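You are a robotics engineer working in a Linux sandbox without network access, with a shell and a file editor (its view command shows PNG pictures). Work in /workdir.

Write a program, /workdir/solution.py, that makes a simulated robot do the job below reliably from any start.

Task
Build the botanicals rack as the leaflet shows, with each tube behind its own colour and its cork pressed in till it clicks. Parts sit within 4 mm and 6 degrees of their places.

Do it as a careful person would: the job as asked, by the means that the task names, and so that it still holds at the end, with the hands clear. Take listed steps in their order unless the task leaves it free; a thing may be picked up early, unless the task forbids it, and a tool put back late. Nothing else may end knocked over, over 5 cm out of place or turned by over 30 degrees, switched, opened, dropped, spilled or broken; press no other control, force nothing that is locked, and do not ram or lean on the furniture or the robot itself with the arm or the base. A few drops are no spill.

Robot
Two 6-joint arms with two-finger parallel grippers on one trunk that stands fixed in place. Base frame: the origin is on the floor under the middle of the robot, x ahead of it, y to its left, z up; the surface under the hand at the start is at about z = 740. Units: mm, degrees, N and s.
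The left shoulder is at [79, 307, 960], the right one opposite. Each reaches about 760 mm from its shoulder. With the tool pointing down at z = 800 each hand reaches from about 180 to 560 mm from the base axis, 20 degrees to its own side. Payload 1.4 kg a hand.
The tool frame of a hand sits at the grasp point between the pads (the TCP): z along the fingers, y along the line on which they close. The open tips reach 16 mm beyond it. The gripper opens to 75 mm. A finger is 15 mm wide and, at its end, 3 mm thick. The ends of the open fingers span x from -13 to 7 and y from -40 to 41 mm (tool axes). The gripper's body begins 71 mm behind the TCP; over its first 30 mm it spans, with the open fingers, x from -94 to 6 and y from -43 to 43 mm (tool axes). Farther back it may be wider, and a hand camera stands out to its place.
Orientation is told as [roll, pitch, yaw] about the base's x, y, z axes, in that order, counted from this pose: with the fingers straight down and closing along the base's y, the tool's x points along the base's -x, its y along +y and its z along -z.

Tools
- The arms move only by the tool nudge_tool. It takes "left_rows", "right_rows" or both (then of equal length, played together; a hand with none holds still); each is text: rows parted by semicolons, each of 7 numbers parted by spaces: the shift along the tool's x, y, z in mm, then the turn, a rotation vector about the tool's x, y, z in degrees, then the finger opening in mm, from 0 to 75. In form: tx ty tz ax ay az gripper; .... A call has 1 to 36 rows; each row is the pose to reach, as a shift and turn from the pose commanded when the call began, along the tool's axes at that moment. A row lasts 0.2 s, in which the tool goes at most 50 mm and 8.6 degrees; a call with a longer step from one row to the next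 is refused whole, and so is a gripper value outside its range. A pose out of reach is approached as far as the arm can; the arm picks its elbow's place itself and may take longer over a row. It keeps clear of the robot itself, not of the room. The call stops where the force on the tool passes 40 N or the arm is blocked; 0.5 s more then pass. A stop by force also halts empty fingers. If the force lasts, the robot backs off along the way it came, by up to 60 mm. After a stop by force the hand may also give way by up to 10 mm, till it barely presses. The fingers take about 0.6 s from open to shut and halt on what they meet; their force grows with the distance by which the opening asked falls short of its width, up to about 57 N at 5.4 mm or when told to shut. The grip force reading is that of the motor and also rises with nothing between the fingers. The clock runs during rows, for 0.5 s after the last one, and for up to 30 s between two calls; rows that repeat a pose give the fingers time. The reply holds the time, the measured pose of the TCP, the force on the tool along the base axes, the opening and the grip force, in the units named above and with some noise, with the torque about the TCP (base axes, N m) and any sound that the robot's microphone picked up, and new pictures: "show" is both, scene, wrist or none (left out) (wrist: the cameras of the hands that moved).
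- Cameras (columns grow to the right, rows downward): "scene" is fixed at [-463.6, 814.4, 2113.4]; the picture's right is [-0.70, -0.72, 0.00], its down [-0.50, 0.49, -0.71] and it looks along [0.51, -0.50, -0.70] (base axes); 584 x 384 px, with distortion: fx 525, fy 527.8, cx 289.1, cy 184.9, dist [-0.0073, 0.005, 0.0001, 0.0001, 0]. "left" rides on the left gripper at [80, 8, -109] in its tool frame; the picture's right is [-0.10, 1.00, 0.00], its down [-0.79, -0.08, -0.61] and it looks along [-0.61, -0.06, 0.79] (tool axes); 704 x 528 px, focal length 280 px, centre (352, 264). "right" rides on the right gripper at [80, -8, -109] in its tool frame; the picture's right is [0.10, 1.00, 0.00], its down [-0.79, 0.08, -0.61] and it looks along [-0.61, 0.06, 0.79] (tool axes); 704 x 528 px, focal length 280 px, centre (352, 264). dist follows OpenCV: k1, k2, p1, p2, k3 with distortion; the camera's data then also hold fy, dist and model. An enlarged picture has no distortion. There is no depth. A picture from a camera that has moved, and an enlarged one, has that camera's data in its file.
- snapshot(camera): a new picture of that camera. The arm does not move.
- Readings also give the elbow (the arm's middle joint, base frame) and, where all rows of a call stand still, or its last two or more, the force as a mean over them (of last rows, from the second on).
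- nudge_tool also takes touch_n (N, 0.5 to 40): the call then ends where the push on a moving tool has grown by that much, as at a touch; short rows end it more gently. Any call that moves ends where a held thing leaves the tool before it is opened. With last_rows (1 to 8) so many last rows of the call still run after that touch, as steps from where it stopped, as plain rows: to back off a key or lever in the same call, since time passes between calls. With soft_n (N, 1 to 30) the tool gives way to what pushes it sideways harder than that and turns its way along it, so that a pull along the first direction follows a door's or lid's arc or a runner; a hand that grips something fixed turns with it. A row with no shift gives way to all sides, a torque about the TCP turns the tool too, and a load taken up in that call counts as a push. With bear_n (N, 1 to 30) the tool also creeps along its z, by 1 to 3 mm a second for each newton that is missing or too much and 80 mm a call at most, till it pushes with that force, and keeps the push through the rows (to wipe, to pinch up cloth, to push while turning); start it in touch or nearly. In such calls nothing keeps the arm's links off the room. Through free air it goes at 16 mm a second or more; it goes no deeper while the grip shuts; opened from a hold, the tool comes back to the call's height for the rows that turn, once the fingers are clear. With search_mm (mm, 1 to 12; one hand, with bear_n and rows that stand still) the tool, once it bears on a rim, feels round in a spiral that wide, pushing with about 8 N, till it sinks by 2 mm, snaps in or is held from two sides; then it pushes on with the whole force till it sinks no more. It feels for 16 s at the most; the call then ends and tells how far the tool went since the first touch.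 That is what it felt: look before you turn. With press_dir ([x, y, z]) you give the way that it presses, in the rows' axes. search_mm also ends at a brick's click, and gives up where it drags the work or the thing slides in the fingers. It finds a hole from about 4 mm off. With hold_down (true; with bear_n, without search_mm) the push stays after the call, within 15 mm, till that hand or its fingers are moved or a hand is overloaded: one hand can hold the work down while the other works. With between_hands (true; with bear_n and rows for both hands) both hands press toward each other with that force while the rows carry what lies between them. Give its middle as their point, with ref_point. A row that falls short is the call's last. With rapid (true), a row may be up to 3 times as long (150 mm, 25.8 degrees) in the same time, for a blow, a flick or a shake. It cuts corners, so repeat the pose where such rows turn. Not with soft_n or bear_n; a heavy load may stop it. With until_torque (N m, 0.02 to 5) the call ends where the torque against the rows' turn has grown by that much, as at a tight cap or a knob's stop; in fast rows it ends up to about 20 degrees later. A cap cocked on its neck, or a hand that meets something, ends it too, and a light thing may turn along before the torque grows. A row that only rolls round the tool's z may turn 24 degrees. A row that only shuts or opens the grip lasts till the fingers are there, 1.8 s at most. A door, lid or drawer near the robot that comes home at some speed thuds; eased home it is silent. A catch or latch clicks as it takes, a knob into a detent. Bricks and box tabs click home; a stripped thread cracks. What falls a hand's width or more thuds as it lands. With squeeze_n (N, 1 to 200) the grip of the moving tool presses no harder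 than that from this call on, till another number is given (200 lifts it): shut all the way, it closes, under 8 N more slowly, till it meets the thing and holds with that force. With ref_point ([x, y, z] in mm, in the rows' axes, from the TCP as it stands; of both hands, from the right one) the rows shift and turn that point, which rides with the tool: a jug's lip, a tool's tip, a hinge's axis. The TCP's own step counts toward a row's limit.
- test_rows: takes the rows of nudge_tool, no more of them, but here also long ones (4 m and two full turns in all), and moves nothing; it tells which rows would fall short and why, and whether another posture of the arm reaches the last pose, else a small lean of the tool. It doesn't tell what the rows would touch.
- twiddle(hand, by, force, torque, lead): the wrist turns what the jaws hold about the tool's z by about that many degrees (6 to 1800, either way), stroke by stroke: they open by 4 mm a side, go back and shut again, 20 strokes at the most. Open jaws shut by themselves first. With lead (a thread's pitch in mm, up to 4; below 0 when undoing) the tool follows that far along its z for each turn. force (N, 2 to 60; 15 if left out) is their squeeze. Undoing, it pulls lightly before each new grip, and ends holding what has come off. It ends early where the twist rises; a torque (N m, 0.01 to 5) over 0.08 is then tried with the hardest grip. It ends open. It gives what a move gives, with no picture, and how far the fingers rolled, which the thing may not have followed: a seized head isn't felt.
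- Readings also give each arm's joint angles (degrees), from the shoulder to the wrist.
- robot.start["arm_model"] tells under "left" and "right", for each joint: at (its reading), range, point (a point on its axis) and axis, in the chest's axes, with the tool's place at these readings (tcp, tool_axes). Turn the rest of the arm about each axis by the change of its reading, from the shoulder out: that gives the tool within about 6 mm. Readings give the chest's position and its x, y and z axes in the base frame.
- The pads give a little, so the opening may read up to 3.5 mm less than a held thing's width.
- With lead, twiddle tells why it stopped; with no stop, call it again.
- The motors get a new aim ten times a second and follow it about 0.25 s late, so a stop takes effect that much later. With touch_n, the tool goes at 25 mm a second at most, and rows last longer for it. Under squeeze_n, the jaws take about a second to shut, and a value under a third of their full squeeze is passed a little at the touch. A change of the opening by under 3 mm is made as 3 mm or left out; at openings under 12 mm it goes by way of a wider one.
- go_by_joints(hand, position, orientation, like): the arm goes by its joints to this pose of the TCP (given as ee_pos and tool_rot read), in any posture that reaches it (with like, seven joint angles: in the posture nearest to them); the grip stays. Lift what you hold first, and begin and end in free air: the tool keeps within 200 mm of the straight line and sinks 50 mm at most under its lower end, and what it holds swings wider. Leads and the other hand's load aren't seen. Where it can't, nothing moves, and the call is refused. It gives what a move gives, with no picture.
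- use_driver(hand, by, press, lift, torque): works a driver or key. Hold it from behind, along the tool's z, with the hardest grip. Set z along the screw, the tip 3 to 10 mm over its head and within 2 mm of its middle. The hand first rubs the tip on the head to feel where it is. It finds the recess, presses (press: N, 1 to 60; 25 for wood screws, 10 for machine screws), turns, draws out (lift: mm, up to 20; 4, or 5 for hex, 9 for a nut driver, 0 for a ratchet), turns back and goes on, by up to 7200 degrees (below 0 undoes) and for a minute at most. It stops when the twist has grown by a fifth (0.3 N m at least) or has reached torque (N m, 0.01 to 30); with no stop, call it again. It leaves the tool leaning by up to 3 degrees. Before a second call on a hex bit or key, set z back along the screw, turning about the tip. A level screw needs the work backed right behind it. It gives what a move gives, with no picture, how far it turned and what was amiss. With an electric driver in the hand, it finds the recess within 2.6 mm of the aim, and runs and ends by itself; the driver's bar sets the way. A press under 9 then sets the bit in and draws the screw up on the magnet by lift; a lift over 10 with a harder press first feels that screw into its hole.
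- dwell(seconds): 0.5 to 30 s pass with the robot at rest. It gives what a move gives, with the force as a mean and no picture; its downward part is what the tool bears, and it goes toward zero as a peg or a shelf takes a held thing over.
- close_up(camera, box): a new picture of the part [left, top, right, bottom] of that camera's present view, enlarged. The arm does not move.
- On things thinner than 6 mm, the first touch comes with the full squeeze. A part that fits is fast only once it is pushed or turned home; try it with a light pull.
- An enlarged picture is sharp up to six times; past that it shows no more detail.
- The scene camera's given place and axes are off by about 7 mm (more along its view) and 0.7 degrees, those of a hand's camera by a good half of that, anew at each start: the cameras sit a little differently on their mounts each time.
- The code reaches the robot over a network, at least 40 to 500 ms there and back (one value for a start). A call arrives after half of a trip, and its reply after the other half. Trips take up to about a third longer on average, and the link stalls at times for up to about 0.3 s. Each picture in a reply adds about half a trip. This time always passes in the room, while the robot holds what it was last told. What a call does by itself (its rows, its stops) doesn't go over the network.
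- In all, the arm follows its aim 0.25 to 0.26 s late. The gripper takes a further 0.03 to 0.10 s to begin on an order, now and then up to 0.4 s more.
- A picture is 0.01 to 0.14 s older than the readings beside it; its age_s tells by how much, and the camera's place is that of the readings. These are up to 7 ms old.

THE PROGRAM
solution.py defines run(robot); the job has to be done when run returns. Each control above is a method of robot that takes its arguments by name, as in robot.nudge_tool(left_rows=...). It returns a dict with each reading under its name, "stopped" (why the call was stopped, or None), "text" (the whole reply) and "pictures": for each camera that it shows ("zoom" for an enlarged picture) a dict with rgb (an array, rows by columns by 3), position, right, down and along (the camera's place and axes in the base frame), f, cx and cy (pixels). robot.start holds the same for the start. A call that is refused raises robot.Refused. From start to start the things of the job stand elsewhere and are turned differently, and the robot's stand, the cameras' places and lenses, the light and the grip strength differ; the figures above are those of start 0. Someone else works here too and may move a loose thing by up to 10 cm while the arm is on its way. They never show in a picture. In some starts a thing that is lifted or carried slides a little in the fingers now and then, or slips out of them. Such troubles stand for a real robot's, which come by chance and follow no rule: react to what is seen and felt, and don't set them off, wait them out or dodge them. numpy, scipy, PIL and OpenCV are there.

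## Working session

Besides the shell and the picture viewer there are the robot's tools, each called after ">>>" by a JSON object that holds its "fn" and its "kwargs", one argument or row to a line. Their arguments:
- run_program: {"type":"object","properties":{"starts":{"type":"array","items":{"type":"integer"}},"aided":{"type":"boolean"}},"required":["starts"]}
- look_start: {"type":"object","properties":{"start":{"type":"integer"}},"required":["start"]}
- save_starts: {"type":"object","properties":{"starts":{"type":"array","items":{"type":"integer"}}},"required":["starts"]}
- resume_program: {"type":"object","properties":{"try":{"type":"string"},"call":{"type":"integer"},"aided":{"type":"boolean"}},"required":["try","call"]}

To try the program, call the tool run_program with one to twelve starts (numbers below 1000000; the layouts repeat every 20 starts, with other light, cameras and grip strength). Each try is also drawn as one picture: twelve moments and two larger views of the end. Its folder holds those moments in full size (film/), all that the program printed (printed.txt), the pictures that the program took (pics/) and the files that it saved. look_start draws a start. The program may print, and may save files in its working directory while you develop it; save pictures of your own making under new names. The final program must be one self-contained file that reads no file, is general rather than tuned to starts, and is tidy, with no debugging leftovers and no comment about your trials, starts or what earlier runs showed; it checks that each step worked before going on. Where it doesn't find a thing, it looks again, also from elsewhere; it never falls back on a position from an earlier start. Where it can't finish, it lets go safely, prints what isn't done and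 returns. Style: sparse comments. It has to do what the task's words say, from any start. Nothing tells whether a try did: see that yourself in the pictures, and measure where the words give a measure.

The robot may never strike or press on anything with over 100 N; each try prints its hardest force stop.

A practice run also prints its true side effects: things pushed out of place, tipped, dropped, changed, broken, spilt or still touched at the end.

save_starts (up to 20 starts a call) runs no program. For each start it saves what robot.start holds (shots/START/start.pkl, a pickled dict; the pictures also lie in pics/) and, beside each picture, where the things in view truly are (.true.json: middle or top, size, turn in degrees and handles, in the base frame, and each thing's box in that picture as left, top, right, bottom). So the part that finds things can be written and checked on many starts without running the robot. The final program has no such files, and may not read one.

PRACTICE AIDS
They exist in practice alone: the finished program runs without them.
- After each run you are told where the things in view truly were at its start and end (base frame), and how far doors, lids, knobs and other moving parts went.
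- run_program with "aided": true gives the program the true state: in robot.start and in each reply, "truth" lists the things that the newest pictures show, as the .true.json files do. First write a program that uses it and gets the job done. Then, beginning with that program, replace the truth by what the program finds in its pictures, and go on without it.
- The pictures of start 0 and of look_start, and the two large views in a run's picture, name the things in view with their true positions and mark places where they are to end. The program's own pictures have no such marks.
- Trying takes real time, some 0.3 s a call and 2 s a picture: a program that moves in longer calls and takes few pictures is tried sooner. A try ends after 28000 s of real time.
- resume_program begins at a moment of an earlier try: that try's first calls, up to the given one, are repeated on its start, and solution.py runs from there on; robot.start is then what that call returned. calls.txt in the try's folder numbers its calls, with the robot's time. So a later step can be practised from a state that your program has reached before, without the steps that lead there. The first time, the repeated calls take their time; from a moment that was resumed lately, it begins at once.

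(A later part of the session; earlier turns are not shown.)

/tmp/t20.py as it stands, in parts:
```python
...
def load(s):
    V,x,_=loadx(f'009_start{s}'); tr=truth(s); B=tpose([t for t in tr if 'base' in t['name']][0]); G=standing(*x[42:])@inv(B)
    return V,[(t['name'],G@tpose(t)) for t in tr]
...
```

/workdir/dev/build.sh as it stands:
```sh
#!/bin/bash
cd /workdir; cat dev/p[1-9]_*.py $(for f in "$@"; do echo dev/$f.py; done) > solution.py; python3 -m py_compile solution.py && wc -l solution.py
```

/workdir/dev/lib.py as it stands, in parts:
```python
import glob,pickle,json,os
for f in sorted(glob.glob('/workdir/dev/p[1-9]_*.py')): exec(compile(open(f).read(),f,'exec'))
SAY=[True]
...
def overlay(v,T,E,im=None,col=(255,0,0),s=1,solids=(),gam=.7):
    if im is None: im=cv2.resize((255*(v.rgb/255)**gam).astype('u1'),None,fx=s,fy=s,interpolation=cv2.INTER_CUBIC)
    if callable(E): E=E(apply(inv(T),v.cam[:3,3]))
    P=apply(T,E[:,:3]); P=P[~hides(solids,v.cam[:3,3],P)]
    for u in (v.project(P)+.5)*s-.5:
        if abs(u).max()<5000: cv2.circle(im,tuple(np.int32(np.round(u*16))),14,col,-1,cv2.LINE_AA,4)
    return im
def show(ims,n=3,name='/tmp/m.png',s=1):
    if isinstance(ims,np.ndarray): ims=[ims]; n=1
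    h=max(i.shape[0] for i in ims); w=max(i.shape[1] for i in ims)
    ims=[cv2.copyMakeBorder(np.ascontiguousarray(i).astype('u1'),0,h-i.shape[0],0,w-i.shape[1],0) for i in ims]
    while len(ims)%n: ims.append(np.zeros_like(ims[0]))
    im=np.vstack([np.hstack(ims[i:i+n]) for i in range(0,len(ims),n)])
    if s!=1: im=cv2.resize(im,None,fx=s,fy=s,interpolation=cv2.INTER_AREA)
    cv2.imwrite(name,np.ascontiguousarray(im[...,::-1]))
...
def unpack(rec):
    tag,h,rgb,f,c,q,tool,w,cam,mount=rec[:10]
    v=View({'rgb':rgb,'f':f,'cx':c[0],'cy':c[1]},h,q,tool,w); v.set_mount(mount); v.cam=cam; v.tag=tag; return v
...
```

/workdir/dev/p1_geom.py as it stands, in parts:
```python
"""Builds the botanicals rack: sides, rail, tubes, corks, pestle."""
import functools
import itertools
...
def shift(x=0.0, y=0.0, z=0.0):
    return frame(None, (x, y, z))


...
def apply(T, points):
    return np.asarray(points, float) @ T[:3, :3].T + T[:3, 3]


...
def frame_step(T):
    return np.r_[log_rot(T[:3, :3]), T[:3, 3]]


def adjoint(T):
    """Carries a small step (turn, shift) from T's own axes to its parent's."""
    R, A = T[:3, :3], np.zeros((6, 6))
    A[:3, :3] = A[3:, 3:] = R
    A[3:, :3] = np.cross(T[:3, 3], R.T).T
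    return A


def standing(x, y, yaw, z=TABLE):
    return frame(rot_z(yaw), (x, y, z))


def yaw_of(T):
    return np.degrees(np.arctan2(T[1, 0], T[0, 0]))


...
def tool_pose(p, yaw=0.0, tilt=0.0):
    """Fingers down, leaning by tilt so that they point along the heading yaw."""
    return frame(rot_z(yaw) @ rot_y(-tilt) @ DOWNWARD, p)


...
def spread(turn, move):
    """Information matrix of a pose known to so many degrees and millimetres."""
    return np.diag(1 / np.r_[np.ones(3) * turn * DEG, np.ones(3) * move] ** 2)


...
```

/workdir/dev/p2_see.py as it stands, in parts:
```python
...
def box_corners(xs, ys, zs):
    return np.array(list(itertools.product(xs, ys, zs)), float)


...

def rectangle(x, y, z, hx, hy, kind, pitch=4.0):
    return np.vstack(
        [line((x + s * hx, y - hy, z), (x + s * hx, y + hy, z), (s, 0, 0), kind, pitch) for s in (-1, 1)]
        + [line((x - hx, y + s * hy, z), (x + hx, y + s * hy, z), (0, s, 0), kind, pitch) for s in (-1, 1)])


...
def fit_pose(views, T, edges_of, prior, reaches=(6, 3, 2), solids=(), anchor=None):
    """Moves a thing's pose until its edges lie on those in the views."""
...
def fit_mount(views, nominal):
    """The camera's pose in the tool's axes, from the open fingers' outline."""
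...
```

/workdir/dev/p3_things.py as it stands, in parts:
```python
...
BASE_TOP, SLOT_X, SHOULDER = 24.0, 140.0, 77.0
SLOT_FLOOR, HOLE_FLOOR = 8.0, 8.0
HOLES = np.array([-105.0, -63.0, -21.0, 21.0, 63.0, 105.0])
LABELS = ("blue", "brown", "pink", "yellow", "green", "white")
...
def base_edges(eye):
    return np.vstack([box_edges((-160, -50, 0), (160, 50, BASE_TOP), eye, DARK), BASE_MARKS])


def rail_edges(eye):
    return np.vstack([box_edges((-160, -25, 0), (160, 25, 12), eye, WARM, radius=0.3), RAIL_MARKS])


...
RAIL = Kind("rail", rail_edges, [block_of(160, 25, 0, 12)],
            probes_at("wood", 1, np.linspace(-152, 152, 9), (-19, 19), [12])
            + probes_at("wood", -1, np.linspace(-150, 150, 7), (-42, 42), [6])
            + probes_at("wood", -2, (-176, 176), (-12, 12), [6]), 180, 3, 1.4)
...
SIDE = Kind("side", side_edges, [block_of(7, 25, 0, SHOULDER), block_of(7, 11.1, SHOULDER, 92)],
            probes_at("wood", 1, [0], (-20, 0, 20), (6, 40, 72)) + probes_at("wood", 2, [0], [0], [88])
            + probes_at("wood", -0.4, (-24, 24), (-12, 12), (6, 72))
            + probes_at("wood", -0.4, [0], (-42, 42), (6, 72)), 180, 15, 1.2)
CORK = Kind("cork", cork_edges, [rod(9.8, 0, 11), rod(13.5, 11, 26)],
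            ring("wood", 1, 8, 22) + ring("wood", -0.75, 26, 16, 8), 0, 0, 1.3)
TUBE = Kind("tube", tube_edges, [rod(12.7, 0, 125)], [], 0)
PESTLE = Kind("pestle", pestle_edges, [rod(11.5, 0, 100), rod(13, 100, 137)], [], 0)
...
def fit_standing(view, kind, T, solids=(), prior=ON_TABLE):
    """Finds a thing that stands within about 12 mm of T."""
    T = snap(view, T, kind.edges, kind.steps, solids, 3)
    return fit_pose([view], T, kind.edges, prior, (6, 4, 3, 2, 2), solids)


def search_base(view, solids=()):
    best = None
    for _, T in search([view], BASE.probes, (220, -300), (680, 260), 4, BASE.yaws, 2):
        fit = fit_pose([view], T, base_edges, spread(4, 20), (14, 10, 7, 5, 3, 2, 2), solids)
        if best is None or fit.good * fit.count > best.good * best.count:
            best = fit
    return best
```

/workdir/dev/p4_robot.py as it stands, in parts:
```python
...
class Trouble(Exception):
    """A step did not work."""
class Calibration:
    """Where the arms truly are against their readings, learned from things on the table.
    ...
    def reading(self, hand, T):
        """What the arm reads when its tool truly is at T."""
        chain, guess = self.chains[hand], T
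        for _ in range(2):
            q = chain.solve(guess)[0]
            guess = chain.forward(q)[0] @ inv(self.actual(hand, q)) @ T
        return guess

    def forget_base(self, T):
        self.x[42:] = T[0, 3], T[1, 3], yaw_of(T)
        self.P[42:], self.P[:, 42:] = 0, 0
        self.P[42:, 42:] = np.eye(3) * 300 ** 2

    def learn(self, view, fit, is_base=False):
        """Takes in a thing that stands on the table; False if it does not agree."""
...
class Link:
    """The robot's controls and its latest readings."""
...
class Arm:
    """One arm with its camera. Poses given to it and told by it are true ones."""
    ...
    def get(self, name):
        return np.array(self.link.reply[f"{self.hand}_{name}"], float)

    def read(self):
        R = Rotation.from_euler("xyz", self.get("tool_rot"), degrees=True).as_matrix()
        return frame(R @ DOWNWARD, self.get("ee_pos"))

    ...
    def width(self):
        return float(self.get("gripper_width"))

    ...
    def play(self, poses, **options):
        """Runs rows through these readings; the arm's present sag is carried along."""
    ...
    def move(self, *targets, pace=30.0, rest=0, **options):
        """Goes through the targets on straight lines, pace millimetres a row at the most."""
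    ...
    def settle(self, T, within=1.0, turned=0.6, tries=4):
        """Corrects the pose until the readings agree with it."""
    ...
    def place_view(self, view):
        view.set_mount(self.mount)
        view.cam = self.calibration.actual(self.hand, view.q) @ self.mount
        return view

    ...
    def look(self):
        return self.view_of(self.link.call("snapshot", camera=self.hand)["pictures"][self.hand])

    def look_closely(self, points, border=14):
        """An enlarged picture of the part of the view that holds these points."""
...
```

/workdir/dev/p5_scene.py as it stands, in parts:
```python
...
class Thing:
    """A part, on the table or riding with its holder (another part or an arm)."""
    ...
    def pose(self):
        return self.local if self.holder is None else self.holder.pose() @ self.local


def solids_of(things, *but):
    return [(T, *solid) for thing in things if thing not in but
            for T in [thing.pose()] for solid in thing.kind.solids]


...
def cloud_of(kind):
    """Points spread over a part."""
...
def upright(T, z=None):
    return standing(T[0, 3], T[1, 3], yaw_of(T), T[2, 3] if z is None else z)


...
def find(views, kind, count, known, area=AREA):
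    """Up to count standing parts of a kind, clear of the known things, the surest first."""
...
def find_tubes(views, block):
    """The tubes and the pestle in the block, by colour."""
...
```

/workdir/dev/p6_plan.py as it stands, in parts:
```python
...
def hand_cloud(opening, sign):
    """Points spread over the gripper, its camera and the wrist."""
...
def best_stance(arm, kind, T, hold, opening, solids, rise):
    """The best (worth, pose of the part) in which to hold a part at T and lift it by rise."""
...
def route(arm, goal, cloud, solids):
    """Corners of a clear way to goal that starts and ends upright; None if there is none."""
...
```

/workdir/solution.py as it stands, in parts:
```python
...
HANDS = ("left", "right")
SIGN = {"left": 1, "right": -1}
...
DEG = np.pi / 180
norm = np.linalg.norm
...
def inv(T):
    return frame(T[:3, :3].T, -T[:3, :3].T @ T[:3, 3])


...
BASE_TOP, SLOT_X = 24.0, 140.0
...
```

```bash
cd /workdir; cat > dev/p7_job.py <<'E'


# ------------------------------------------------------------- the job

SURVEY = ((270, 330, 1010, 0, 0), (410, 330, 1000, 5, 8), (420, 170, 985, -25, 12),
          (400, -10, 960, -15, 25), (350, 60, 975, -55, 5), (270, 90, 990, 0, 3))
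IN_HAND = spread([0.6, 5, 0.6], [5, 0.7, 5])


class Job:
    def __init__(self, robot):
        self.link = Link(robot)
        self.calibration = Calibration(robot.start)
        self.arms = [Arm(self.link, self.calibration, hand) for hand in HANDS]
        self.things, self.base = [], None

    def all(self, kind):
        return [thing for thing in self.things if thing.kind is kind]

    def held(self, arm):
        return next((thing for thing in self.things if thing.holder is arm), None)

    # ---- getting about

    def travel(self, arm, goal):
        held = self.held(arm)
        cloud = hand_cloud(round(arm.width()), SIGN[arm.hand])
        if held:
            cloud = np.vstack([cloud, apply(held.local, cloud_of(held.kind))])
        way = route(arm, goal, cloud, solids_of(self.things, held))
        if way is None:
            raise Trouble("no clear way for the hand")
        say('travel', arm.hand, *[T[:3, 3].round() for T in way])  #D
        for corner in way:
            reply = arm.move(corner, pace=35)
            if reply["stopped"]:
                raise Trouble(f"the {arm.hand} arm was stopped on its way: {reply['stopped']}")
            arm.settle(corner, 5, 3, 2)

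    def park(self, arm):
        T = tool_pose((230, SIGN[arm.hand] * 400, 1000), SIGN[arm.hand] * 20)
        if norm(arm.pose()[:3, 3] - T[:3, 3]) > 40:
            self.travel(arm, T)

    def use(self, arm):
        for other in self.arms:
            if other is not arm:
                self.park(other)

    # ---- looking

    def survey(self):
        views = []
        for arm in self.arms:
            self.use(arm)
            sign, taken = SIGN[arm.hand], []
            for x, y, z, yaw, tilt in SURVEY:
                arm.move(tool_pose((x, sign * y, z), sign * yaw, tilt), pace=45, rest=1)
                taken.append(arm.look())
            arm.mount = fit_mount(taken, arm.nominal)
            for view in taken[::-1]:
                fit = search_base(arm.place_view(view))
                if fit.good > 0.6 and fit.count > 100:
                    if self.base is None:
                        self.calibration.forget_base(fit.T)
                        self.base = Thing(BASE, fit.T)
                    self.calibration.learn(view, fit, True)
            views += [(arm, view) for view in taken]
        views = [arm.place_view(view) for arm, view in views]
        self.base.put(standing(*self.calibration.x[42:]))
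        self.things = [self.base]
        for kind, count in ((LEAFLET, 1), (RAIL, 1), (BLOCK, 1), (SIDE, 2), (CORK, 5)):
            self.things += find(views, kind, count, self.things)
            if kind is BLOCK:
                self.things += find_tubes(views, self.all(BLOCK)[0])

    def see_base(self, arm, view):
        solids = solids_of(self.things, self.base)
        fit = fit_pose([view], self.base.pose(), base_edges, spread(0.7, 5), (8, 5, 3, 2, 2), solids)
        say('  base', fit.good, fit.count, dstep(inv(self.base.pose()) @ fit.T))  #D
        if fit.good > 0.5:
            self.base.put(fit.T)
        return fit

    def see_standing(self, arm, thing, near=False):
        solids = solids_of(self.things, thing)
        views = [arm.look()]
        fit = fit_standing(views[0], thing.kind, thing.pose(), solids)
        keep('stand', views[0], thing.kind.name, fit.T)  #D
        say('  stand', thing.name, fit.good, fit.count, dstep(inv(thing.pose()) @ fit.T))  #D
        if near:
            views.append(arm.look_closely(apply(fit.T, thing.kind.corners)))
            fit = fit_pose(views, fit.T, thing.kind.edges, ON_TABLE, (3, 2, 2), solids, upright(fit.T))
            keep('standz', views[1], thing.kind.name, fit.T)  #D
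            say('  standz', thing.name, fit.good, fit.count, dstep(inv(thing.pose()) @ fit.T))  #D
        if fit.good < 0.45:
            raise Trouble(f"the {thing.name} is not where it was")
        thing.put(fit.T, thing.holder)

    def see_held(self, arm, thing, views):
        carry = adjoint(inv(arm.hold))
        fit = fit_pose(views, thing.pose(), thing.kind.edges, carry.T @ IN_HAND @ carry, (6, 4, 3, 2, 2),
                       solids_of(self.things, thing), arm.pose() @ inv(arm.hold))
        say('  held', fit.good, fit.count, dstep(inv(thing.pose()) @ fit.T), dstep(inv(arm.pose()) @ fit.T @ arm.hold))  #D
        keep('held', views[-1], thing.kind.name, fit.T, self.base.pose())  #D
        thing.put(fit.T, arm)
        return fit

    # ---- handling

    def plan(self, things, goal, rise):
        """The best (part, arm, tilt) for bringing one of the things to goal, or None."""
        best, choice = -np.inf, None
        for thing, arm in itertools.product(things, self.arms):
            grip, solids = GRIPS[thing.kind], solids_of(self.things, thing)
            for tilt in grip.tilts:
                hold = grip.hold(tilt)
                take = best_stance(arm, thing.kind, thing.pose(), hold, grip.width + grip.slack, solids, 60)[0]
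                if take > -np.inf:
                    put = best_stance(arm, thing.kind, goal, hold, grip.width + RELEASE, solids, rise)[0]
                    worth = min(take, put) + 0.2 * (take + put) - abs(tilt - grip.best) / 8
                    if worth > best:
                        best, choice = worth, (thing, arm, tilt)
        return choice

    def pick(self, arm, thing, tilt):
        grip, kind = GRIPS[thing.kind], thing.kind
        arm.hold = grip.hold(tilt)
        opening = grip.width + grip.slack
        stance = best_stance(arm, kind, thing.pose(), arm.hold, opening, solids_of(self.things, thing), 60)[1]
        thing.put(stance, thing.holder)

        def grasp(lift=0.0):
            T = thing.pose()
            return shift(z=lift) @ standing(T[0, 3], T[1, 3], yaw_of(T if kind.period else stance), T[2, 3]) @ arm.hold

        self.use(arm)
        arm.opening = opening
        self.travel(arm, grasp(kind.height - grip.tip + 25))
        self.see_standing(arm, thing)
        arm.settle(grasp(kind.height - grip.tip + 12), 1.5, 1)
        arm.move(grasp(3), pace=15, touch_n=20)
        arm.settle(grasp(1), 1.5, 1)
        self.see_standing(arm, thing, True)
        arm.settle(grasp(), 0.9, 0.7)
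        say('grasp miss', dstep(inv(grasp()) @ arm.pose()))  #D
        arm.grip(0)
        say('width', arm.width())  #D
        if not grip.width - 5 < arm.width() < grip.width + 2:
            raise Trouble(f"the fingers missed the {thing.name}")
        thing.put(arm.pose() @ inv(arm.hold), arm)
        arm.move(shift(z=40) @ arm.pose(), pace=12)

    def insert(self, arm, thing, seat, depth):
        grip, kind = GRIPS[thing.kind], thing.kind
        goal = best_stance(arm, kind, self.base.pose() @ seat, arm.hold, grip.width + RELEASE,
                           solids_of(self.things, thing), depth + 15)[1]
        seat = inv(self.base.pose()) @ goal

        def over(height):
            return self.base.pose() @ seat @ shift(z=height) @ inv(thing.local)

        def miss():
            return frame_step(inv(self.base.pose() @ seat) @ thing.pose())

        self.travel(arm, over(depth + 22))
        for height in (depth + 6, depth + 3):
            view = arm.look()
            self.see_base(arm, view)
            self.see_held(arm, thing, [view])
            if height < depth + 4:
                zoom = arm.look_closely(apply(thing.pose(), kind.corners * [1, 1, 0.4]))
                self.see_held(arm, thing, [view, zoom])
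            arm.settle(over(height), 0.7, 0.4)
            say('lined', miss() / [DEG, DEG, DEG, 1, 1, 1])  #D
        for _ in range(14):
            before = miss()[5]
            arm.play([arm.calibration.reading(arm.hand, over(before - 2))])
            say('creep', miss() / [DEG, DEG, DEG, 1, 1, 1])  #D
            if _ > 3 and miss()[5] < depth - 5:
                break
        for _ in range(3):
            arm.move(over(miss()[5] - 6), pace=6)
            say('down', miss() / [DEG, DEG, DEG, 1, 1, 1])  #D
        arm.grip(grip.width + RELEASE)
        say('open', miss() / [DEG, DEG, DEG, 1, 1, 1])  #D
        thing.put(self.base.pose() @ seat, self.base)
        thing.seat = seat
        arm.move(shift(z=kind.height - grip.tip + 30) @ arm.pose(), pace=12)
        self.see_standing(arm, thing, True)
        say('seated', dstep(inv(seat) @ thing.local))  #D
E
cat > dev/dbg.py <<'E'


# ---- dev logging
import pickle as _pk, time as _tm
LOG=[]; _out=open('log.txt','w')
def dstep(T): x=frame_step(T); return np.r_[x[:3]/DEG,x[3:]]
def say(*a):
    _out.write(' '.join('['+' '.join('%.1f'%v for v in x.ravel())+']' if isinstance(x,np.ndarray) else f'{x:.2f}' if isinstance(x,float) else str(x) for x in a)+'\n'); _out.flush()
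_keepf=open('views.pkl','wb')
def keep(tag,v,*more):
    say('  @%d %s'%(len(LOG),tag)); LOG.append(1)
    _pk.dump((tag,v.hand,cv2.imencode('.png',v.rgb.astype('u1'))[1],v.f,v.centre+.5,v.q,v.tool,v.width,v.cam,v.mount)+more,_keepf); _keepf.flush()
_call=Link.call; _n=[0]
def _logged(self,name,**k):
    r=_call(self,name,**k); _n[0]+=1
    if name in('snapshot','close_up'): return r
    h='left' if 'left_rows' in k or k.get('hand')=='left' else 'right'
    o={a:b for a,b in k.items() if 'rows' not in a or a=='last_rows'}; rows=k.get(h+'_rows','').split(';')
    extra=[l for l in r['text'].split('\n') if l and not any(l.startswith(p) for p in('time','left_','right_','chest'))]
    say(' #%d'%_n[0],h[0],len(rows),'['+' '.join('%.1f'%float(v) for v in rows[-1].split())+']',o or '','->',np.array(r[h+'_ee_pos']),'F',np.array(r[h+'_contact_force']),'w',r[h+'_gripper_width'],r['stopped'] or '',' | '.join(extra)[:300])
    return r
Link.call=_logged
E
cat > dev/x7.py <<'E'
def run(robot):
    job=Job(robot); job.survey()
    for x in sorted((-140,140),key=lambda x:(job.base.pose()@shift(x))[1,3]):
        seat=shift(x,0,SLOT_FLOOR)
        c=job.plan([t for t in job.all(SIDE) if t.seat is None],job.base.pose()@seat,50)
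        say('PLAN',c[1].hand,c[2]); job.pick(c[1],c[0],c[2]); job.insert(c[1],c[0],seat,BASE_TOP-SLOT_FLOOR)
    job.park(c[1])
E
cat >> dev/lib.py <<'E'
def loadk(run):
    f=open(glob.glob(f'/workdir/runs/{run}/views.pkl')[0],'rb'); out=[]
    while True:
        try: r=pickle.load(f)
        except Exception: return out
        out.append(r)
KINDS={k.name:k for k in(BASE,RAIL,BLOCK,SIDE,CORK,TUBE,PESTLE,LEAFLET)}
def unk(r):
    v=unpack(r[:2]+(cv2.imdecode(r[2],1),)+r[3:]); v.more=r[10:]; return v
def drawk(r,plain=False):
    v=unk(r); im=(255*(v.rgb/255)**.75).astype('u1')
    if not plain and len(v.more)>1:
        overlay(v,v.more[1],KINDS[v.more[0]].edges,im)
        if len(v.more)>2: overlay(v,v.more[2],base_edges,im,(0,255,0))
    return im
E
cat > dev/v.py <<'E'
import sys; sys.path.insert(0,'/workdir/dev')
from lib import *
# v.py run ncols scale idx... (idx with p suffix: plain)
K=loadk(sys.argv[1]); ims=[]
for a in sys.argv[4:]:
    i=int(a.rstrip('p')); im=drawk(K[i],a.endswith('p')); cv2.putText(im,f'{i} {K[i][0]}',(4,20),0,.7,(255,255,0),2); ims.append(im)
show(ims,int(sys.argv[2]),s=float(sys.argv[3]))
E
dev/build.sh dbg x7
```

```text
1309 solution.py
```

>>> {"fn": "run_program", "kwargs": {
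  "starts": [1]
}}

```text
start 1: the program ran to its end; ended at 139 s after 106 calls; force stops 0; side effects: none; picture: runs/010_start1/film.png
truly, at the start (base frame, mm): slate rack base middle [406.0, -49.0, 752.0], turned -96.0 degrees; rack side middle [323.0, 171.0, 786.0], turned -79.0 degrees; rack side middle [325.0, 299.0, 786.0], turned -63.0 degrees; holed rail middle [278.0, -20.0, 746.0], turned -92.0 degrees; juniper tube middle [459.0, -361.0, 807.0], turned -102.0 degrees; coriander tube middle [412.0, -295.0, 807.0], turned -102.0 degrees; pink pepper tube middle [448.0, -415.0, 807.0], turned -102.0 degrees; lemon peel tube middle [389.0, -402.0, 807.0], turned -102.0 degrees; cardamom tube middle [401.0, -348.0, 807.0], turned -102.0 degrees; pestle middle [471.0, -307.0, 813.0], turned -102.0 degrees; cork middle [421.0, 175.0, 753.0], turned -99.0 degrees; cork middle [344.0, 225.0, 753.0], turned -81.0 degrees; cork middle [487.0, 331.0, 753.0], turned 104.0 degrees; cork middle [470.0, 166.0, 753.0], turned -98.0 degrees; cork middle [559.0, 265.0, 753.0], turned -75.0 degrees; leaflet middle [633.0, 15.0, 873.0], turned -94.0 degrees
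truly, at the end (base frame, mm): slate rack base middle [406.0, -49.0, 752.0], turned -96.0 degrees; rack side middle [390.0, -189.0, 796.0], turned -96.0 degrees; rack side middle [421.0, 89.0, 796.0], turned -96.0 degrees; holed rail middle [278.0, -20.0, 746.0], turned -92.0 degrees; juniper tube middle [459.0, -361.0, 807.0], turned -102.0 degrees; coriander tube middle [412.0, -295.0, 807.0], turned -102.0 degrees; pink pepper tube middle [448.0, -415.0, 807.0], turned -102.0 degrees; lemon peel tube middle [389.0, -402.0, 807.0], turned -102.0 degrees; cardamom tube middle [401.0, -348.0, 807.0], turned -102.0 degrees; pestle middle [471.0, -307.0, 813.0], turned -102.0 degrees; cork middle [421.0, 175.0, 753.0], turned -99.0 degrees; cork middle [344.0, 225.0, 753.0], turned -81.0 degrees; cork middle [487.0, 331.0, 753.0], turned 104.0 degrees; cork middle [470.0, 166.0, 753.0], turned -98.0 degrees; cork middle [559.0, 265.0, 753.0], turned -75.0 degrees; filling block middle [430.0, -355.0, 758.0], turned -102.0 degrees
```

```bash
cd /workdir; sed -n '/PLAN/,$p' runs/010_start1/log.txt | cut -c1-200 | head -120
```

```text
PLAN right 20
travel right [306.0 172.0 872.0]
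 #27 r 11 [-37.0 268.2 112.9 -4.5 -17.7 -11.1 36.0]  -> [314.3 177.7 884.4] F [-1.1 -3.1 -0.7] w 36.00  right joints allow a turn about the tool's z of: [60.0, -10.0]
  @0 stand
  stand side 0.88 94 [0.1 -0.1 -0.2 0.1 -0.5 -1.2]
 #29 r 3 [7.6 1.9 15.1 0.3 0.1 -0.5 36.0]  -> [311.1 179.8 866.4] F [1.7 0.8 0.3] w 36.00  right joints allow a turn about the tool's z of: [60.0, -10.0]
 #30 r 1 [-1.5 -0.2 -0.8 -0.3 -0.2 0.2 36.0]  -> [310.8 178.3 863.0] F [1.2 2.1 0.3] w 36.00  right joints allow a turn about the tool's z of: [60.0, -10.0]
 #31 r 1 [-3.3 1.4 -3.6 -0.4 -0.3 0.2 36.0]  -> [311.7 180.8 871.4] F [2.2 4.9 0.8] w 36.00  right joints allow a turn about the tool's z of: [60.0, -10.0]
 #32 r 1 [1.1 -1.2 3.6 0.3 0.3 -0.0 36.0]  -> [313.6 180.9 870.0] F [3.3 6.5 1.0] w 36.00  right joints allow a turn about the tool's z of: [60.0, -10.0]
 #33 r 6 [19.8 -1.6 45.4 0.5 0.5 -0.2 36.0] {'touch_n': 20} -> [311.9 180.6 821.8] F [1.8 4.2 0.3] w 36.00  right joints allow a turn about the tool's z of: [60.0, -80.0]
 #34 r 1 [1.4 0.2 3.0 -0.2 -0.0 0.1 36.0]  -> [311.6 181.6 818.8] F [1.1 2.5 -0.3] w 36.00  right joints allow a turn about the tool's z of: [60.0, -170.0]
  @1 stand
  stand side 0.96 94 [-0.2 -0.1 -0.2 -0.2 1.3 -0.2]
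  @2 standz
  standz side 0.91 188 [-0.3 0.0 -0.8 -0.4 1.2 -0.1]
 #37 r 1 [-0.5 -0.4 1.7 0.1 -0.1 0.9 36.0]  -> [311.9 180.5 812.8] F [1.9 2.8 -0.4] w 36.00  right joints allow a turn about the tool's z of: [60.0, -170.0]
 #38 r 1 [-2.6 1.0 -3.9 -0.1 -0.3 0.0 36.0]  -> [312.1 181.8 817.3] F [-0.6 -2.9 -0.8] w 36.00  right joints allow a turn about the tool's z of: [60.0, -50.0]
grasp miss [0.1 0.0 0.2 0.6 0.4 -0.1]
 #39 r 2 [0.0 0.0 0.0 0.0 0.0 0.0 0.0]  -> [312.9 182.5 819.9] F [0.1 -1.4 0.8] w 13.30  right joints allow a turn about the tool's z of: [60.0, -50.0]
width 13.30
 #40 r 6 [-14.8 0.7 -37.3 -0.0 -0.0 0.0 0.0]  -> [312.3 178.9 853.4] F [-0.5 -1.2 -0.8] w 13.30  right joints allow a turn about the tool's z of: [60.0, -20.0]
travel right [305.0 170.0 864.0] [375.0 -186.0 875.0] [375.0 -186.0 855.0]
 #41 r 2 [-7.4 0.4 -18.8 -0.0 -0.0 0.0 0.0]  -> [313.4 181.1 883.0] F [1.2 0.7 0.5] w 13.30  right joints allow a turn about the tool's z of: [60.0, -10.0]
 #42 r 2 [4.7 -2.7 8.2 0.9 0.7 -0.3 0.0]  -> [312.0 178.3 869.0] F [-0.3 -2.6 -0.2] w 13.30  right joints allow a turn about the tool's z of: [60.0, 0.0]
 #43 r 13 [-8.3 -369.4 -14.1 6.9 -1.1 15.2 0.0]  -> [385.4 -183.9 875.3] F [1.4 1.2 -0.1] w 13.30  right joints allow a turn about the tool's z of: [90.0, -150.0]
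 #44 r 2 [6.8 -0.0 17.0 -0.3 -0.1 0.2 0.0]  -> [385.8 -182.7 860.7] F [1.1 0.4 0.3] w 13.30  right joints allow a turn about the tool's z of: [90.0, -150.0]
  base 0.96 407 [0.1 0.1 -0.0 0.1 2.5 0.2]
  held 0.98 57 [-0.3 -0.0 -0.0 -0.0 -0.3 -0.2] [0.0 0.3 0.0 0.0 0.1 0.1]
  @3 held
 #46 r 3 [5.6 -1.6 18.7 -0.2 -0.1 0.2 0.0]  -> [387.9 -183.1 841.0] F [0.2 -0.6 -1.5] w 13.30  right joints allow a turn about the tool's z of: [90.0, -150.0]
 #47 r 1 [0.4 -1.2 -0.4 0.2 0.0 -0.2 0.0]  -> [386.5 -185.4 839.1] F [-0.5 0.0 0.6] w 13.30  right joints allow a turn about the tool's z of: [90.0, -150.0]
 #48 r 1 [-1.4 1.2 -1.7 0.0 -0.2 -0.3 0.0]  -> [385.4 -185.2 839.2] F [-1.7 -0.6 -1.3] w 13.30  right joints allow a turn about the tool's z of: [90.0, -150.0]
 #49 r 1 [-2.4 1.1 -1.2 -0.1 -0.4 0.3 0.0]  -> [387.3 -184.8 841.3] F [0.2 0.3 -0.6] w 13.30  right joints allow a turn about the tool's z of: [90.0, -150.0]
lined [-0.3 -0.1 0.1 0.7 -0.3 22.1]
  base 0.96 373 [0.0 -0.0 0.2 -0.4 -0.6 -0.2]
  held 0.66 58 [-0.1 0.0 -0.0 -0.3 -1.3 0.0] [0.0 0.4 0.1 1.1 0.4 -0.3]
  @4 held
  held 0.79 108 [0.4 -0.0 -0.1 -0.5 1.1 -0.3] [0.1 -0.0 0.2 0.6 0.9 0.2]
  @5 held
 #52 r 1 [0.9 0.2 2.7 -0.1 0.0 -0.1 0.0]  -> [389.4 -184.4 841.4] F [2.3 0.3 -0.1] w 13.30  right joints allow a turn about the tool's z of: [90.0, -150.0]
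 #53 r 1 [2.9 -0.4 2.0 0.2 0.3 -0.4 0.0]  -> [387.4 -184.7 838.1] F [-0.6 -0.3 0.0] w 13.30  right joints allow a turn about the tool's z of: [90.0, -150.0]
lined [-0.1 -0.1 -0.2 0.2 -0.2 18.7]
 #54 r 1 [0.7 0.1 1.9 -0.1 -0.1 -0.1 0.0]  -> [388.6 -183.9 836.4] F [2.8 0.9 -0.1] w 13.30  right joints allow a turn about the tool's z of: [90.0, -150.0]
creep [0.5 0.1 0.2 -0.9 1.7 17.0]
 #55 r 1 [1.7 -0.8 1.5 0.2 0.5 0.1 0.0]  -> [387.1 -184.4 835.0] F [-0.6 0.0 0.4] w 13.30  right joints allow a turn about the tool's z of: [90.0, -150.0]
creep [0.1 -0.1 0.2 -0.1 -0.2 15.6]
 #56 r 1 [0.4 -0.1 2.0 -0.0 0.1 0.2 0.0]  -> [387.3 -184.8 834.8] F [-1.4 -0.6 0.5] w 13.30  right joints allow a turn about the tool's z of: [90.0, -150.0]
creep [0.0 0.0 -0.0 0.2 -0.1 15.4]
 #57 r 1 [0.6 0.2 1.9 -0.0 0.0 -0.0 0.0]  -> [387.1 -184.5 834.6] F [-1.6 0.1 2.5] w 13.30  right joints allow a turn about the tool's z of: [90.0, -150.0]
creep [0.0 0.0 -0.0 -0.0 -0.3 15.2]
 #58 r 1 [0.4 -0.0 2.0 -0.0 0.0 -0.0 0.0]  -> [387.1 -185.4 829.1] F [-2.4 -0.2 -0.3] w 13.30  right joints allow a turn about the tool's z of: [90.0, -150.0]
creep [-0.1 0.0 -0.0 0.9 -0.4 9.7]
 #59 r 3 [1.9 0.9 5.7 -0.0 -0.1 -0.0 0.0]  -> [387.5 -184.3 823.7] F [0.4 -0.4 0.2] w 13.30  right joints allow a turn about the tool's z of: [90.0, -150.0]
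down [-0.4 -0.2 0.1 0.0 -0.4 4.2]
 #60 r 2 [2.3 -0.2 5.5 -0.1 -0.4 0.1 0.0]  -> [387.6 -184.5 821.6] F [-2.4 0.7 6.6] w 13.30  right joints allow a turn about the tool's z of: [90.0, -150.0]
down [-0.3 -0.2 -0.0 0.2 -0.2 2.1]
 #61 r 2 [2.4 -0.0 5.5 -0.2 -0.3 0.1 0.0]  -> [387.4 -185.1 821.0] F [-2.0 1.0 11.0] w 13.30  right joints allow a turn about the tool's z of: [90.0, -150.0]
down [0.0 0.0 0.2 0.6 0.1 1.5]
 #62 r 2 [0.0 0.0 0.0 0.0 0.0 0.0 22.0]  -> [386.6 -185.2 821.6] F [0.2 -0.8 0.3] w 22.30  right joints allow a turn about the tool's z of: [90.0, -150.0]
open [-0.2 -0.2 0.2 1.0 -1.0 2.1]
 #63 r 8 [-26.0 0.6 -62.7 0.0 0.0 -0.0 22.0]  -> [387.5 -184.8 874.1] F [0.3 -0.5 -0.7] w 22.30  right joints allow a turn about the tool's z of: [90.0, -150.0]
  @6 stand
  stand side 0.66 82 [0.0 -0.1 -0.8 0.9 -1.2 2.5]
  @7 standz
  standz side 0.73 168 [-0.1 -0.1 0.2 1.3 -2.7 3.7]
seated [-0.1 -0.1 0.2 1.3 -2.7 3.7]
PLAN left 10
travel right [377.0 -187.0 892.0] [230.0 -400.0 1000.0]
 #66 r 2 [-7.7 0.2 -18.5 0.0 0.0 -0.0 22.0]  -> [387.6 -184.1 894.1] F [1.1 -0.2 -0.8] w 22.30  right joints allow a turn about the tool's z of: [90.0, -150.0]
 #67 r 11 [76.6 -231.6 -148.7 4.7 20.4 13.6 22.0]  -> [241.5 -404.3 1004.9] F [-2.1 2.0 -2.3] w 22.30  right joints allow a turn about the tool's z of: [130.0, -110.0]
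travel left [310.0 301.0 873.0]
 #68 l 8 [-34.8 -124.4 129.5 0.8 -9.0 -8.0 36.0]  -> [325.1 298.0 877.3] F [-1.0 -0.8 0.3] w 36.00  left joints allow a turn about the tool's z of: [150.0, -90.0]
  @8 stand
  stand side 0.75 144 [0.1 0.2 -0.4 -0.8 -0.1 0.9]
 #70 l 3 [4.1 0.4 16.0 -0.4 0.1 0.8 36.0]  -> [324.7 295.9 860.0] F [-2.2 0.3 0.2] w 36.00  left joints allow a turn about the tool's z of: [150.0, -90.0]
 #71 l 6 [8.1 2.7 45.6 -0.2 -0.1 0.2 36.0] {'touch_n': 20} -> [325.2 296.4 812.9] F [0.2 0.7 0.3] w 36.00  left joints allow a turn about the tool's z of: [150.0, -90.0]
  @9 stand
  stand side 0.83 139 [0.3 -0.1 -0.2 -1.1 -1.3 1.3]
  @10 standz
  standz side 0.85 278 [0.5 0.0 -0.4 -1.3 -1.1 1.5]
 #74 l 1 [1.2 1.6 0.5 -0.1 -0.2 0.4 36.0]  -> [323.0 298.5 811.4] F [-0.7 0.0 1.0] w 36.00  left joints allow a turn about the tool's z of: [150.0, -90.0]
 #75 l 1 [-0.0 -1.3 -0.6 0.7 -0.0 0.1 36.0]  -> [322.1 297.2 810.5] F [-0.6 0.3 -1.5] w 36.00  left joints allow a turn about the tool's z of: [150.0, -90.0]
 #76 l 1 [-1.6 -0.6 -1.3 0.4 -0.1 -0.3 36.0]  -> [323.1 297.2 811.4] F [3.0 -0.8 -0.9] w 36.00  left joints allow a turn about the tool's z of: [150.0, -90.0]
grasp miss [-0.1 -0.1 0.3 0.5 0.1 0.6]
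 #77 l 2 [0.0 0.0 0.0 0.0 0.0 0.0 0.0]  -> [323.4 296.7 811.5] F [1.1 -0.1 0.0] w 13.30  left joints allow a turn about the tool's z of: [150.0, -90.0]
width 13.30
 #78 l 6 [-7.7 -2.0 -39.4 -0.0 0.1 0.0 0.0]  -> [322.0 297.1 849.1] F [-0.5 0.2 -1.3] w 13.30  left joints allow a turn about the tool's z of: [150.0, -90.0]
travel left [306.0 302.0 869.0] [408.0 92.0 876.0] [408.0 92.0 856.0]
 #79 l 2 [-3.9 -1.0 -19.7 -0.0 0.0 0.0 0.0]  -> [322.0 298.1 871.0] F [-0.8 -0.5 -2.2] w 13.30  left joints allow a turn about the tool's z of: [150.0, -90.0]
 #80 l 9 [14.5 -236.2 3.5 6.8 1.3 32.2 0.0]  -> [422.2 83.3 881.3] F [-1.8 1.1 -1.1] w 13.30  left joints allow a turn about the tool's z of: [150.0, -90.0]
 #81 l 2 [7.4 -0.1 21.1 -0.2 0.7 0.1 0.0]  -> [418.7 81.8 860.8] F [3.1 -0.4 -1.1] w 13.30  left joints allow a turn about the tool's z of: [150.0, -90.0]
  base 0.99 379 [-0.1 -0.0 -0.3 0.1 -3.6 0.0]
  held 0.83 81 [1.3 0.0 -0.2 -0.2 0.1 1.7] [0.0 -1.3 0.2 1.1 0.2 -1.8]
  @11 held
 #83 l 3 [4.4 1.0 19.0 0.2 1.1 -0.0 0.0]  -> [418.5 80.8 842.4] F [0.9 -0.6 -0.2] w 13.30  left joints allow a turn about the tool's z of: [150.0, -90.0]
 #84 l 1 [0.6 0.9 1.0 -0.1 0.4 -0.2 0.0]  -> [417.5 81.6 840.0] F [1.0 -0.1 -0.4] w 13.30  left joints allow a turn about the tool's z of: [150.0, -90.0]
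 #85 l 1 [-0.8 0.1 -1.1 -0.0 -0.1 -0.1 0.0]  -> [417.2 82.1 839.9] F [-1.0 0.5 0.2] w 13.30  left joints allow a turn about the tool's z of: [150.0, -90.0]
 #86 l 1 [-1.2 -0.4 -1.1 0.1 -0.2 -0.1 0.0]  -> [418.1 81.7 840.7] F [-1.8 0.9 0.0] w 13.30  left joints allow a turn about the tool's z of: [150.0, -90.0]
lined [-0.2 -0.0 -0.1 -0.0 -0.3 21.5]
  base 1.00 359 [-0.1 -0.0 0.2 -1.3 0.5 0.1]
  held 0.89 80 [0.1 -0.0 -0.0 0.1 0.2 0.6] [0.0 -1.4 0.2 0.9 0.1 -2.4]
  @12 held
  held 0.84 158 [0.2 -0.1 -0.0 0.1 0.2 0.0] [0.1 -1.6 0.2 1.0 0.1 -2.5]
  @13 held
 #89 l 1 [0.2 1.6 3.1 -0.2 0.1 -0.2 0.0]  -> [419.6 81.9 839.7] F [0.6 -1.6 1.8] w 13.30  left joints allow a turn about the tool's z of: [150.0, -90.0]
 #90 l 1 [1.5 1.2 1.9 -0.1 0.3 0.2 0.0]  -> [418.0 83.0 836.8] F [-0.2 -0.7 0.4] w 13.30  left joints allow a turn about the tool's z of: [150.0, -90.0]
 #91 l 1 [-0.7 0.1 -0.6 -0.1 -0.1 0.1 0.0]  -> [418.2 83.4 836.8] F [-0.6 0.2 -0.2] w 13.30  left joints allow a turn about the tool's z of: [150.0, -90.0]
 #92 l 1 [-0.5 -0.3 -0.6 -0.1 -0.1 0.2 0.0]  -> [417.3 83.3 837.0] F [-1.4 0.1 -1.7] w 13.30  left joints allow a turn about the tool's z of: [150.0, -90.0]
lined [-0.4 0.1 -0.3 -0.3 -1.7 18.6]
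 #93 l 1 [-0.9 -0.1 2.1 0.1 -0.4 -0.3 0.0]  -> [419.1 82.9 836.5] F [-0.3 0.0 0.4] w 13.30  left joints allow a turn about the tool's z of: [150.0, -90.0]
creep [0.1 0.2 0.0 -0.1 0.7 18.0]
 #94 l 1 [0.9 0.2 1.8 0.2 0.1 -0.0 0.0]  -> [418.8 83.1 835.0] F [-1.8 -0.1 0.2] w 13.30  left joints allow a turn about the tool's z of: [150.0, -90.0]
creep [0.1 0.2 0.0 -0.3 0.4 16.5]
 #95 l 1 [0.5 -0.0 1.9 0.2 0.1 -0.0 0.0]  -> [418.8 83.7 831.5] F [-4.2 1.9 -0.3] w 13.30  left joints allow a turn about the tool's z of: [150.0, -90.0]
creep [-0.2 -0.1 0.1 -0.6 -0.1 13.0]
 #96 l 1 [0.5 -0.7 2.0 -0.1 -0.2 0.1 0.0]  -> [418.3 82.7 829.5] F [0.3 -0.3 -0.3] w 13.30  left joints allow a turn about the tool's z of: [150.0, -90.0]
creep [0.1 -0.0 -0.1 0.3 -0.2 11.0]
 #97 l 1 [0.0 0.3 2.0 -0.0 0.1 -0.1 0.0]  -> [418.0 83.6 827.0] F [-1.2 0.6 -0.3] w 13.30  left joints allow a turn about the tool's z of: [150.0, -90.0]
creep [-0.2 0.1 -0.1 -0.7 -0.9 8.6]
 #98 l 3 [0.3 -0.4 6.0 0.1 -0.2 -0.1 0.0]  -> [418.6 82.8 823.0] F [-2.2 1.1 0.6] w 13.00  left joints allow a turn about the tool's z of: [150.0, -90.0]
```

```bash
cd /workdir; python3 dev/v.py 010_start1 3 .85 2 4 5 5p 7 13
```

```text
(no output)
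```

View /tmp/m.png

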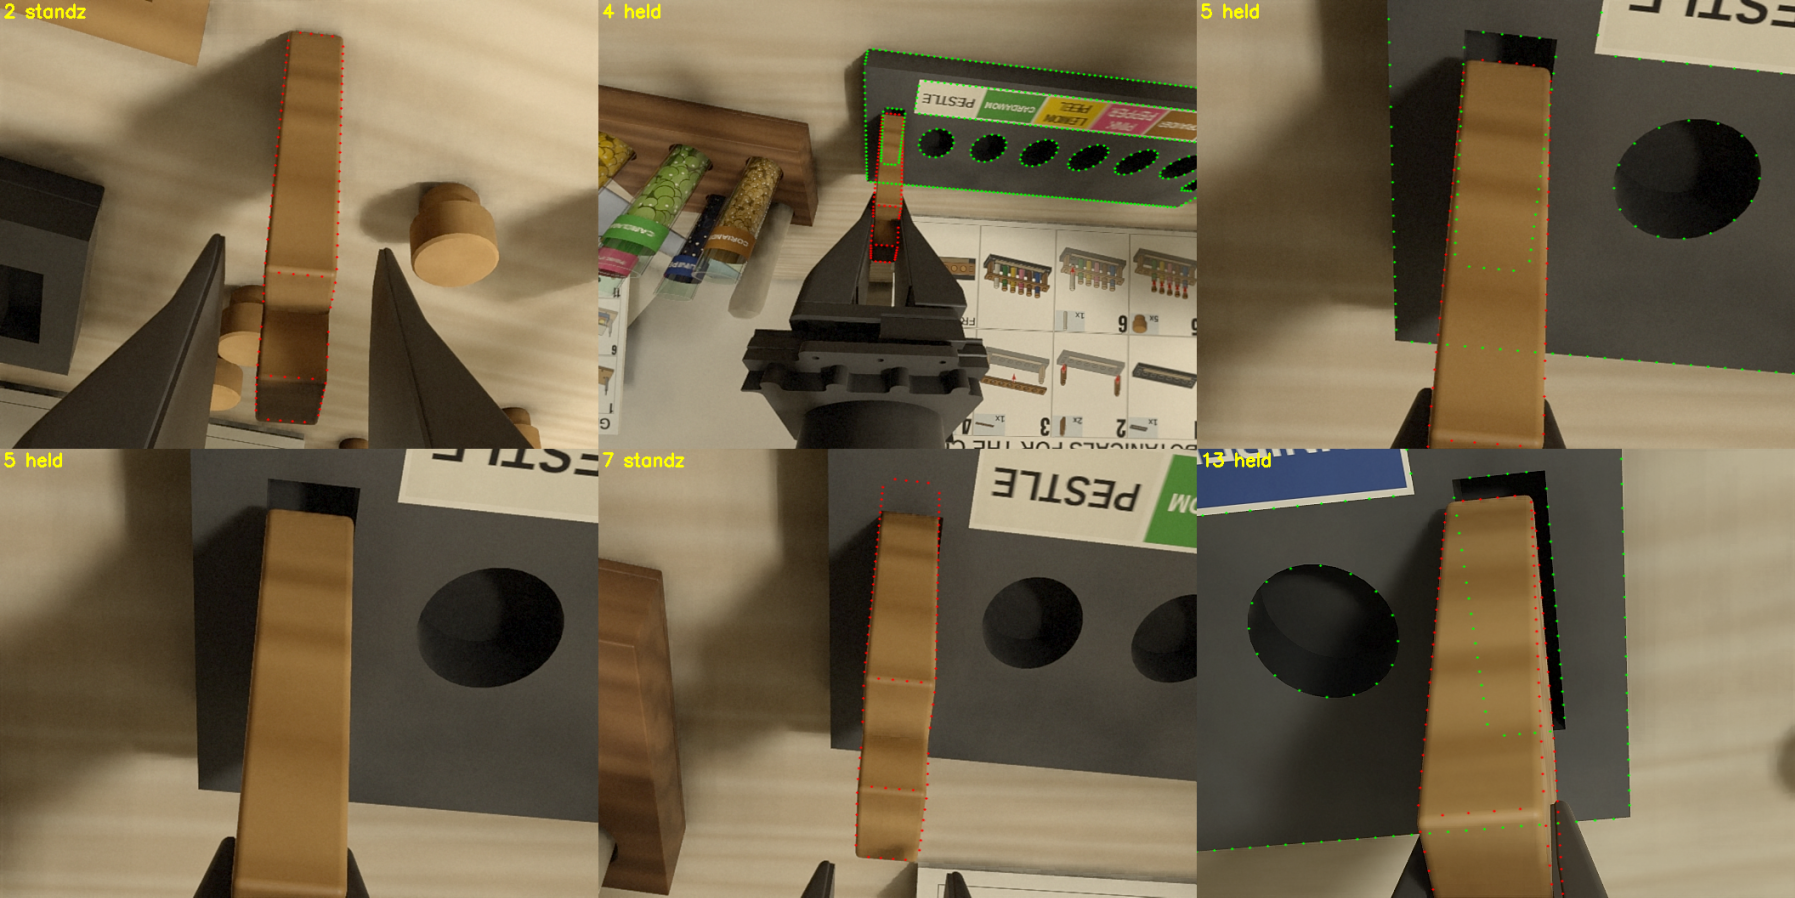

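```bash
cd /workdir; python3 - <<'E'
s=open('dev/p3_things.py').read()
s=s.replace("SLOT_FLOOR, HOLE_FLOOR = 8.0, 8.0","SLOT_FLOOR, HOLE_FLOOR = 10.0, 10.0")
open('dev/p3_things.py','w').write(s)
s=open('dev/dbg.py').read()
s=s.replace("if name in('snapshot','close_up'): return r","if name in('snapshot','close_up'):\n        say(' #%d'%_n[0],name,np.array(r[k['camera']+'_ee_pos']) if 'left_ee_pos' in r and k['camera']!='scene' else ''); return r")
s=s.replace("for p in('time','left_','right_','chest')","for p in('time','left','right','chest')")
open('dev/dbg.py','w').write(s)
s=open('dev/p7_job.py').read()
a=s.index('    def see_base('); b=s.index('    def see_standing(')
s=s[:a]+'''    def see_rack(self, views):
        """Fits the base, with the rail once that is on it."""
        rails = [rail for rail in self.all(RAIL) if rail.seat is not None]

        def edges_of(eye):
            return np.vstack([base_edges(eye)] + [moved(rail.local, rail_edges(apply(inv(rail.local), eye)))
                                                  for rail in rails])

        solids = solids_of(self.things, self.base)
        fit = fit_pose(views, self.base.pose(), edges_of, spread(0.7, 5), (8, 5, 3, 2, 2), solids)
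        say('  rack', fit.good, fit.count, dstep(inv(self.base.pose()) @ fit.T))  #D
        if fit.good > 0.5:
            self.base.put(fit.T)
        return fit

    def see_mounted(self, views, thing, prior):
        fit = fit_pose(views, thing.pose(), thing.kind.edges, prior, (6, 4, 3, 2, 2),
                       solids_of(self.things, thing), thing.holder.pose() @ thing.seat)
        say('  mounted', thing.name, fit.good, fit.count, dstep(inv(thing.holder.pose() @ thing.seat) @ fit.T))  #D
        keep('mounted', views[-1], thing.kind.name, fit.T, self.base.pose())  #D
        thing.put(fit.T, thing.holder)
        return fit

'''+s[b:]
s=s.replace('''        carry = adjoint(inv(arm.hold))
''','''        carry = adjoint(inv(arm.hold))
        views = [copy.copy(view) for view in views]
        for view in views:
            view.cam = arm.pose() @ arm.mount
''')
a=s.index('    def insert(')
s=s[:a]+'''    def insert(self, arm, thing, holder, seat, entries):
        grip, kind, depth = GRIPS[thing.kind], thing.kind, entries[0]
        goal = best_stance(arm, kind, holder.pose() @ seat, arm.hold, grip.width + RELEASE,
                           solids_of(self.things, thing), depth + 15)[1]
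        seat = inv(holder.pose()) @ goal

        def over(height):
            return holder.pose() @ seat @ shift(z=height) @ inv(thing.local)

        def miss():
            return frame_step(inv(holder.pose() @ seat) @ thing.pose())

        self.travel(arm, over(depth + 22))
        for height in (depth + 8, depth + 4):
            views = [arm.look()]
            self.see_rack(views)
            if height < depth + 5 and kind is not RAIL:
                views.append(arm.look_closely(apply(thing.pose(), box_corners((-20, 20), (-25, 25), (-30, 30)))))
                self.see_rack(views)
            if holder is not self.base:
                self.see_mounted(views, holder, spread([1.5, 1.5, 1], [1, 1, 0.5]))
            self.see_held(arm, thing, views)
            arm.move(over(height), pace=10)
            arm.settle(over(height), 1.2, 0.5, 2)
            say('lined', miss() / [DEG, DEG, DEG, 1, 1, 1])  #D
        pressed = 0.0
        for _ in range(30):
            height = miss()[5]
            ahead = [entry for entry in entries if entry < height + 3]
            if ahead and height < ahead[0] + 8:
                stride, target = 2, over(height - 2)
            else:
                stride = height - ahead[0] - 5 if ahead else max(height, 0) + 3
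                target = over(height - stride) if ahead else shift(z=-stride) @ arm.pose()
            reply = arm.move(target, pace=8)
            pressed = max(0.0, pressed + stride - height + miss()[5])
            say('creep', miss() / [DEG, DEG, DEG, 1, 1, 1], pressed)  #D
            if pressed > 7:
                if not ahead:
                    break
                reply = arm.play([arm.read()] * 4, bear_n=8, search_mm=4, press_dir=list(-arm.axes[2]))
                say('SEARCH', miss() / [DEG, DEG, DEG, 1, 1, 1], reply['text'].split('\\n')[0])  #D
                pressed = 0.0
        if kind is CORK:
            for _ in range(8):
                reply = arm.move(shift(z=-5) @ over(miss()[5]), pace=5)
                say('press', miss() / [DEG, DEG, DEG, 1, 1, 1])  #D
                if 'click' in reply['text'] or reply['stopped']:
                    break
            arm.move(shift(z=5 * _ + 5) @ arm.pose(), pace=8)
        arm.grip(grip.width + RELEASE)
        say('open', miss() / [DEG, DEG, DEG, 1, 1, 1])  #D
        thing.put(holder.pose() @ seat, holder)
        thing.seat = seat
        arm.move(shift(z=kind.height - grip.tip + 30) @ arm.pose(), pace=12)
        views = [arm.look()]
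        self.see_rack(views)
        self.see_mounted(views, thing, spread(2, 3))

    def fit_in(self, things, holder, seat, entries):
        choice = self.plan([thing for thing in things if thing.seat is None], holder.pose() @ seat, entries[0] + 25)
        thing, arm, tilt = choice
        say('PLAN', thing.name, arm.hand, tilt)  #D
        self.pick(arm, thing, tilt)
        self.insert(arm, thing, holder, seat, entries)
'''
open('dev/p7_job.py','w').write(s)
s=open('dev/p2_see.py').read()
s=s.replace('''def rectangle(''','''def moved(T, rows):
    return np.c_[apply(T, rows[:, :3]), rows[:, 3:6] @ T[:3, :3].T, rows[:, 6:9] @ T[:3, :3].T, rows[:, 9]]


def rectangle(''')
open('dev/p2_see.py','w').write(s)
E
sed -i 's/^import functools/import copy\nimport functools/' dev/p1_geom.py
cat > dev/x7.py <<'E'
def run(robot):
    job=Job(robot); job.survey(); B=job.base
    try:
        for x in sorted((-140,140),key=lambda x:(B.pose()@shift(x))[1,3]):
            job.fit_in(job.all(SIDE),B,shift(x,0,SLOT_FLOOR),[BASE_TOP-SLOT_FLOOR])
        job.fit_in(job.all(RAIL),B,shift(0,0,87),[15])
        rods={t.name:t for t in job.all(TUBE)+job.all(PESTLE)}
        for n in ('yellow','green','brown','pink','blue'):
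            job.fit_in([rods[n]],B,shift(HOLES[LABELS.index(n)],0,HOLE_FLOOR),[99-HOLE_FLOOR,24-HOLE_FLOOR])
        for n in LABELS[:5]:
            job.fit_in(job.all(CORK),rods[n],shift(z=114),[11])
        job.fit_in([rods['white']],B,shift(105,0,HOLE_FLOOR),[99-HOLE_FLOOR,24-HOLE_FLOOR])
        for a in job.arms: job.park(a)
    except Exception:
        import traceback; say(traceback.format_exc()); print('fail')
E
dev/build.sh dbg x7
```

```text
1368 solution.py
```

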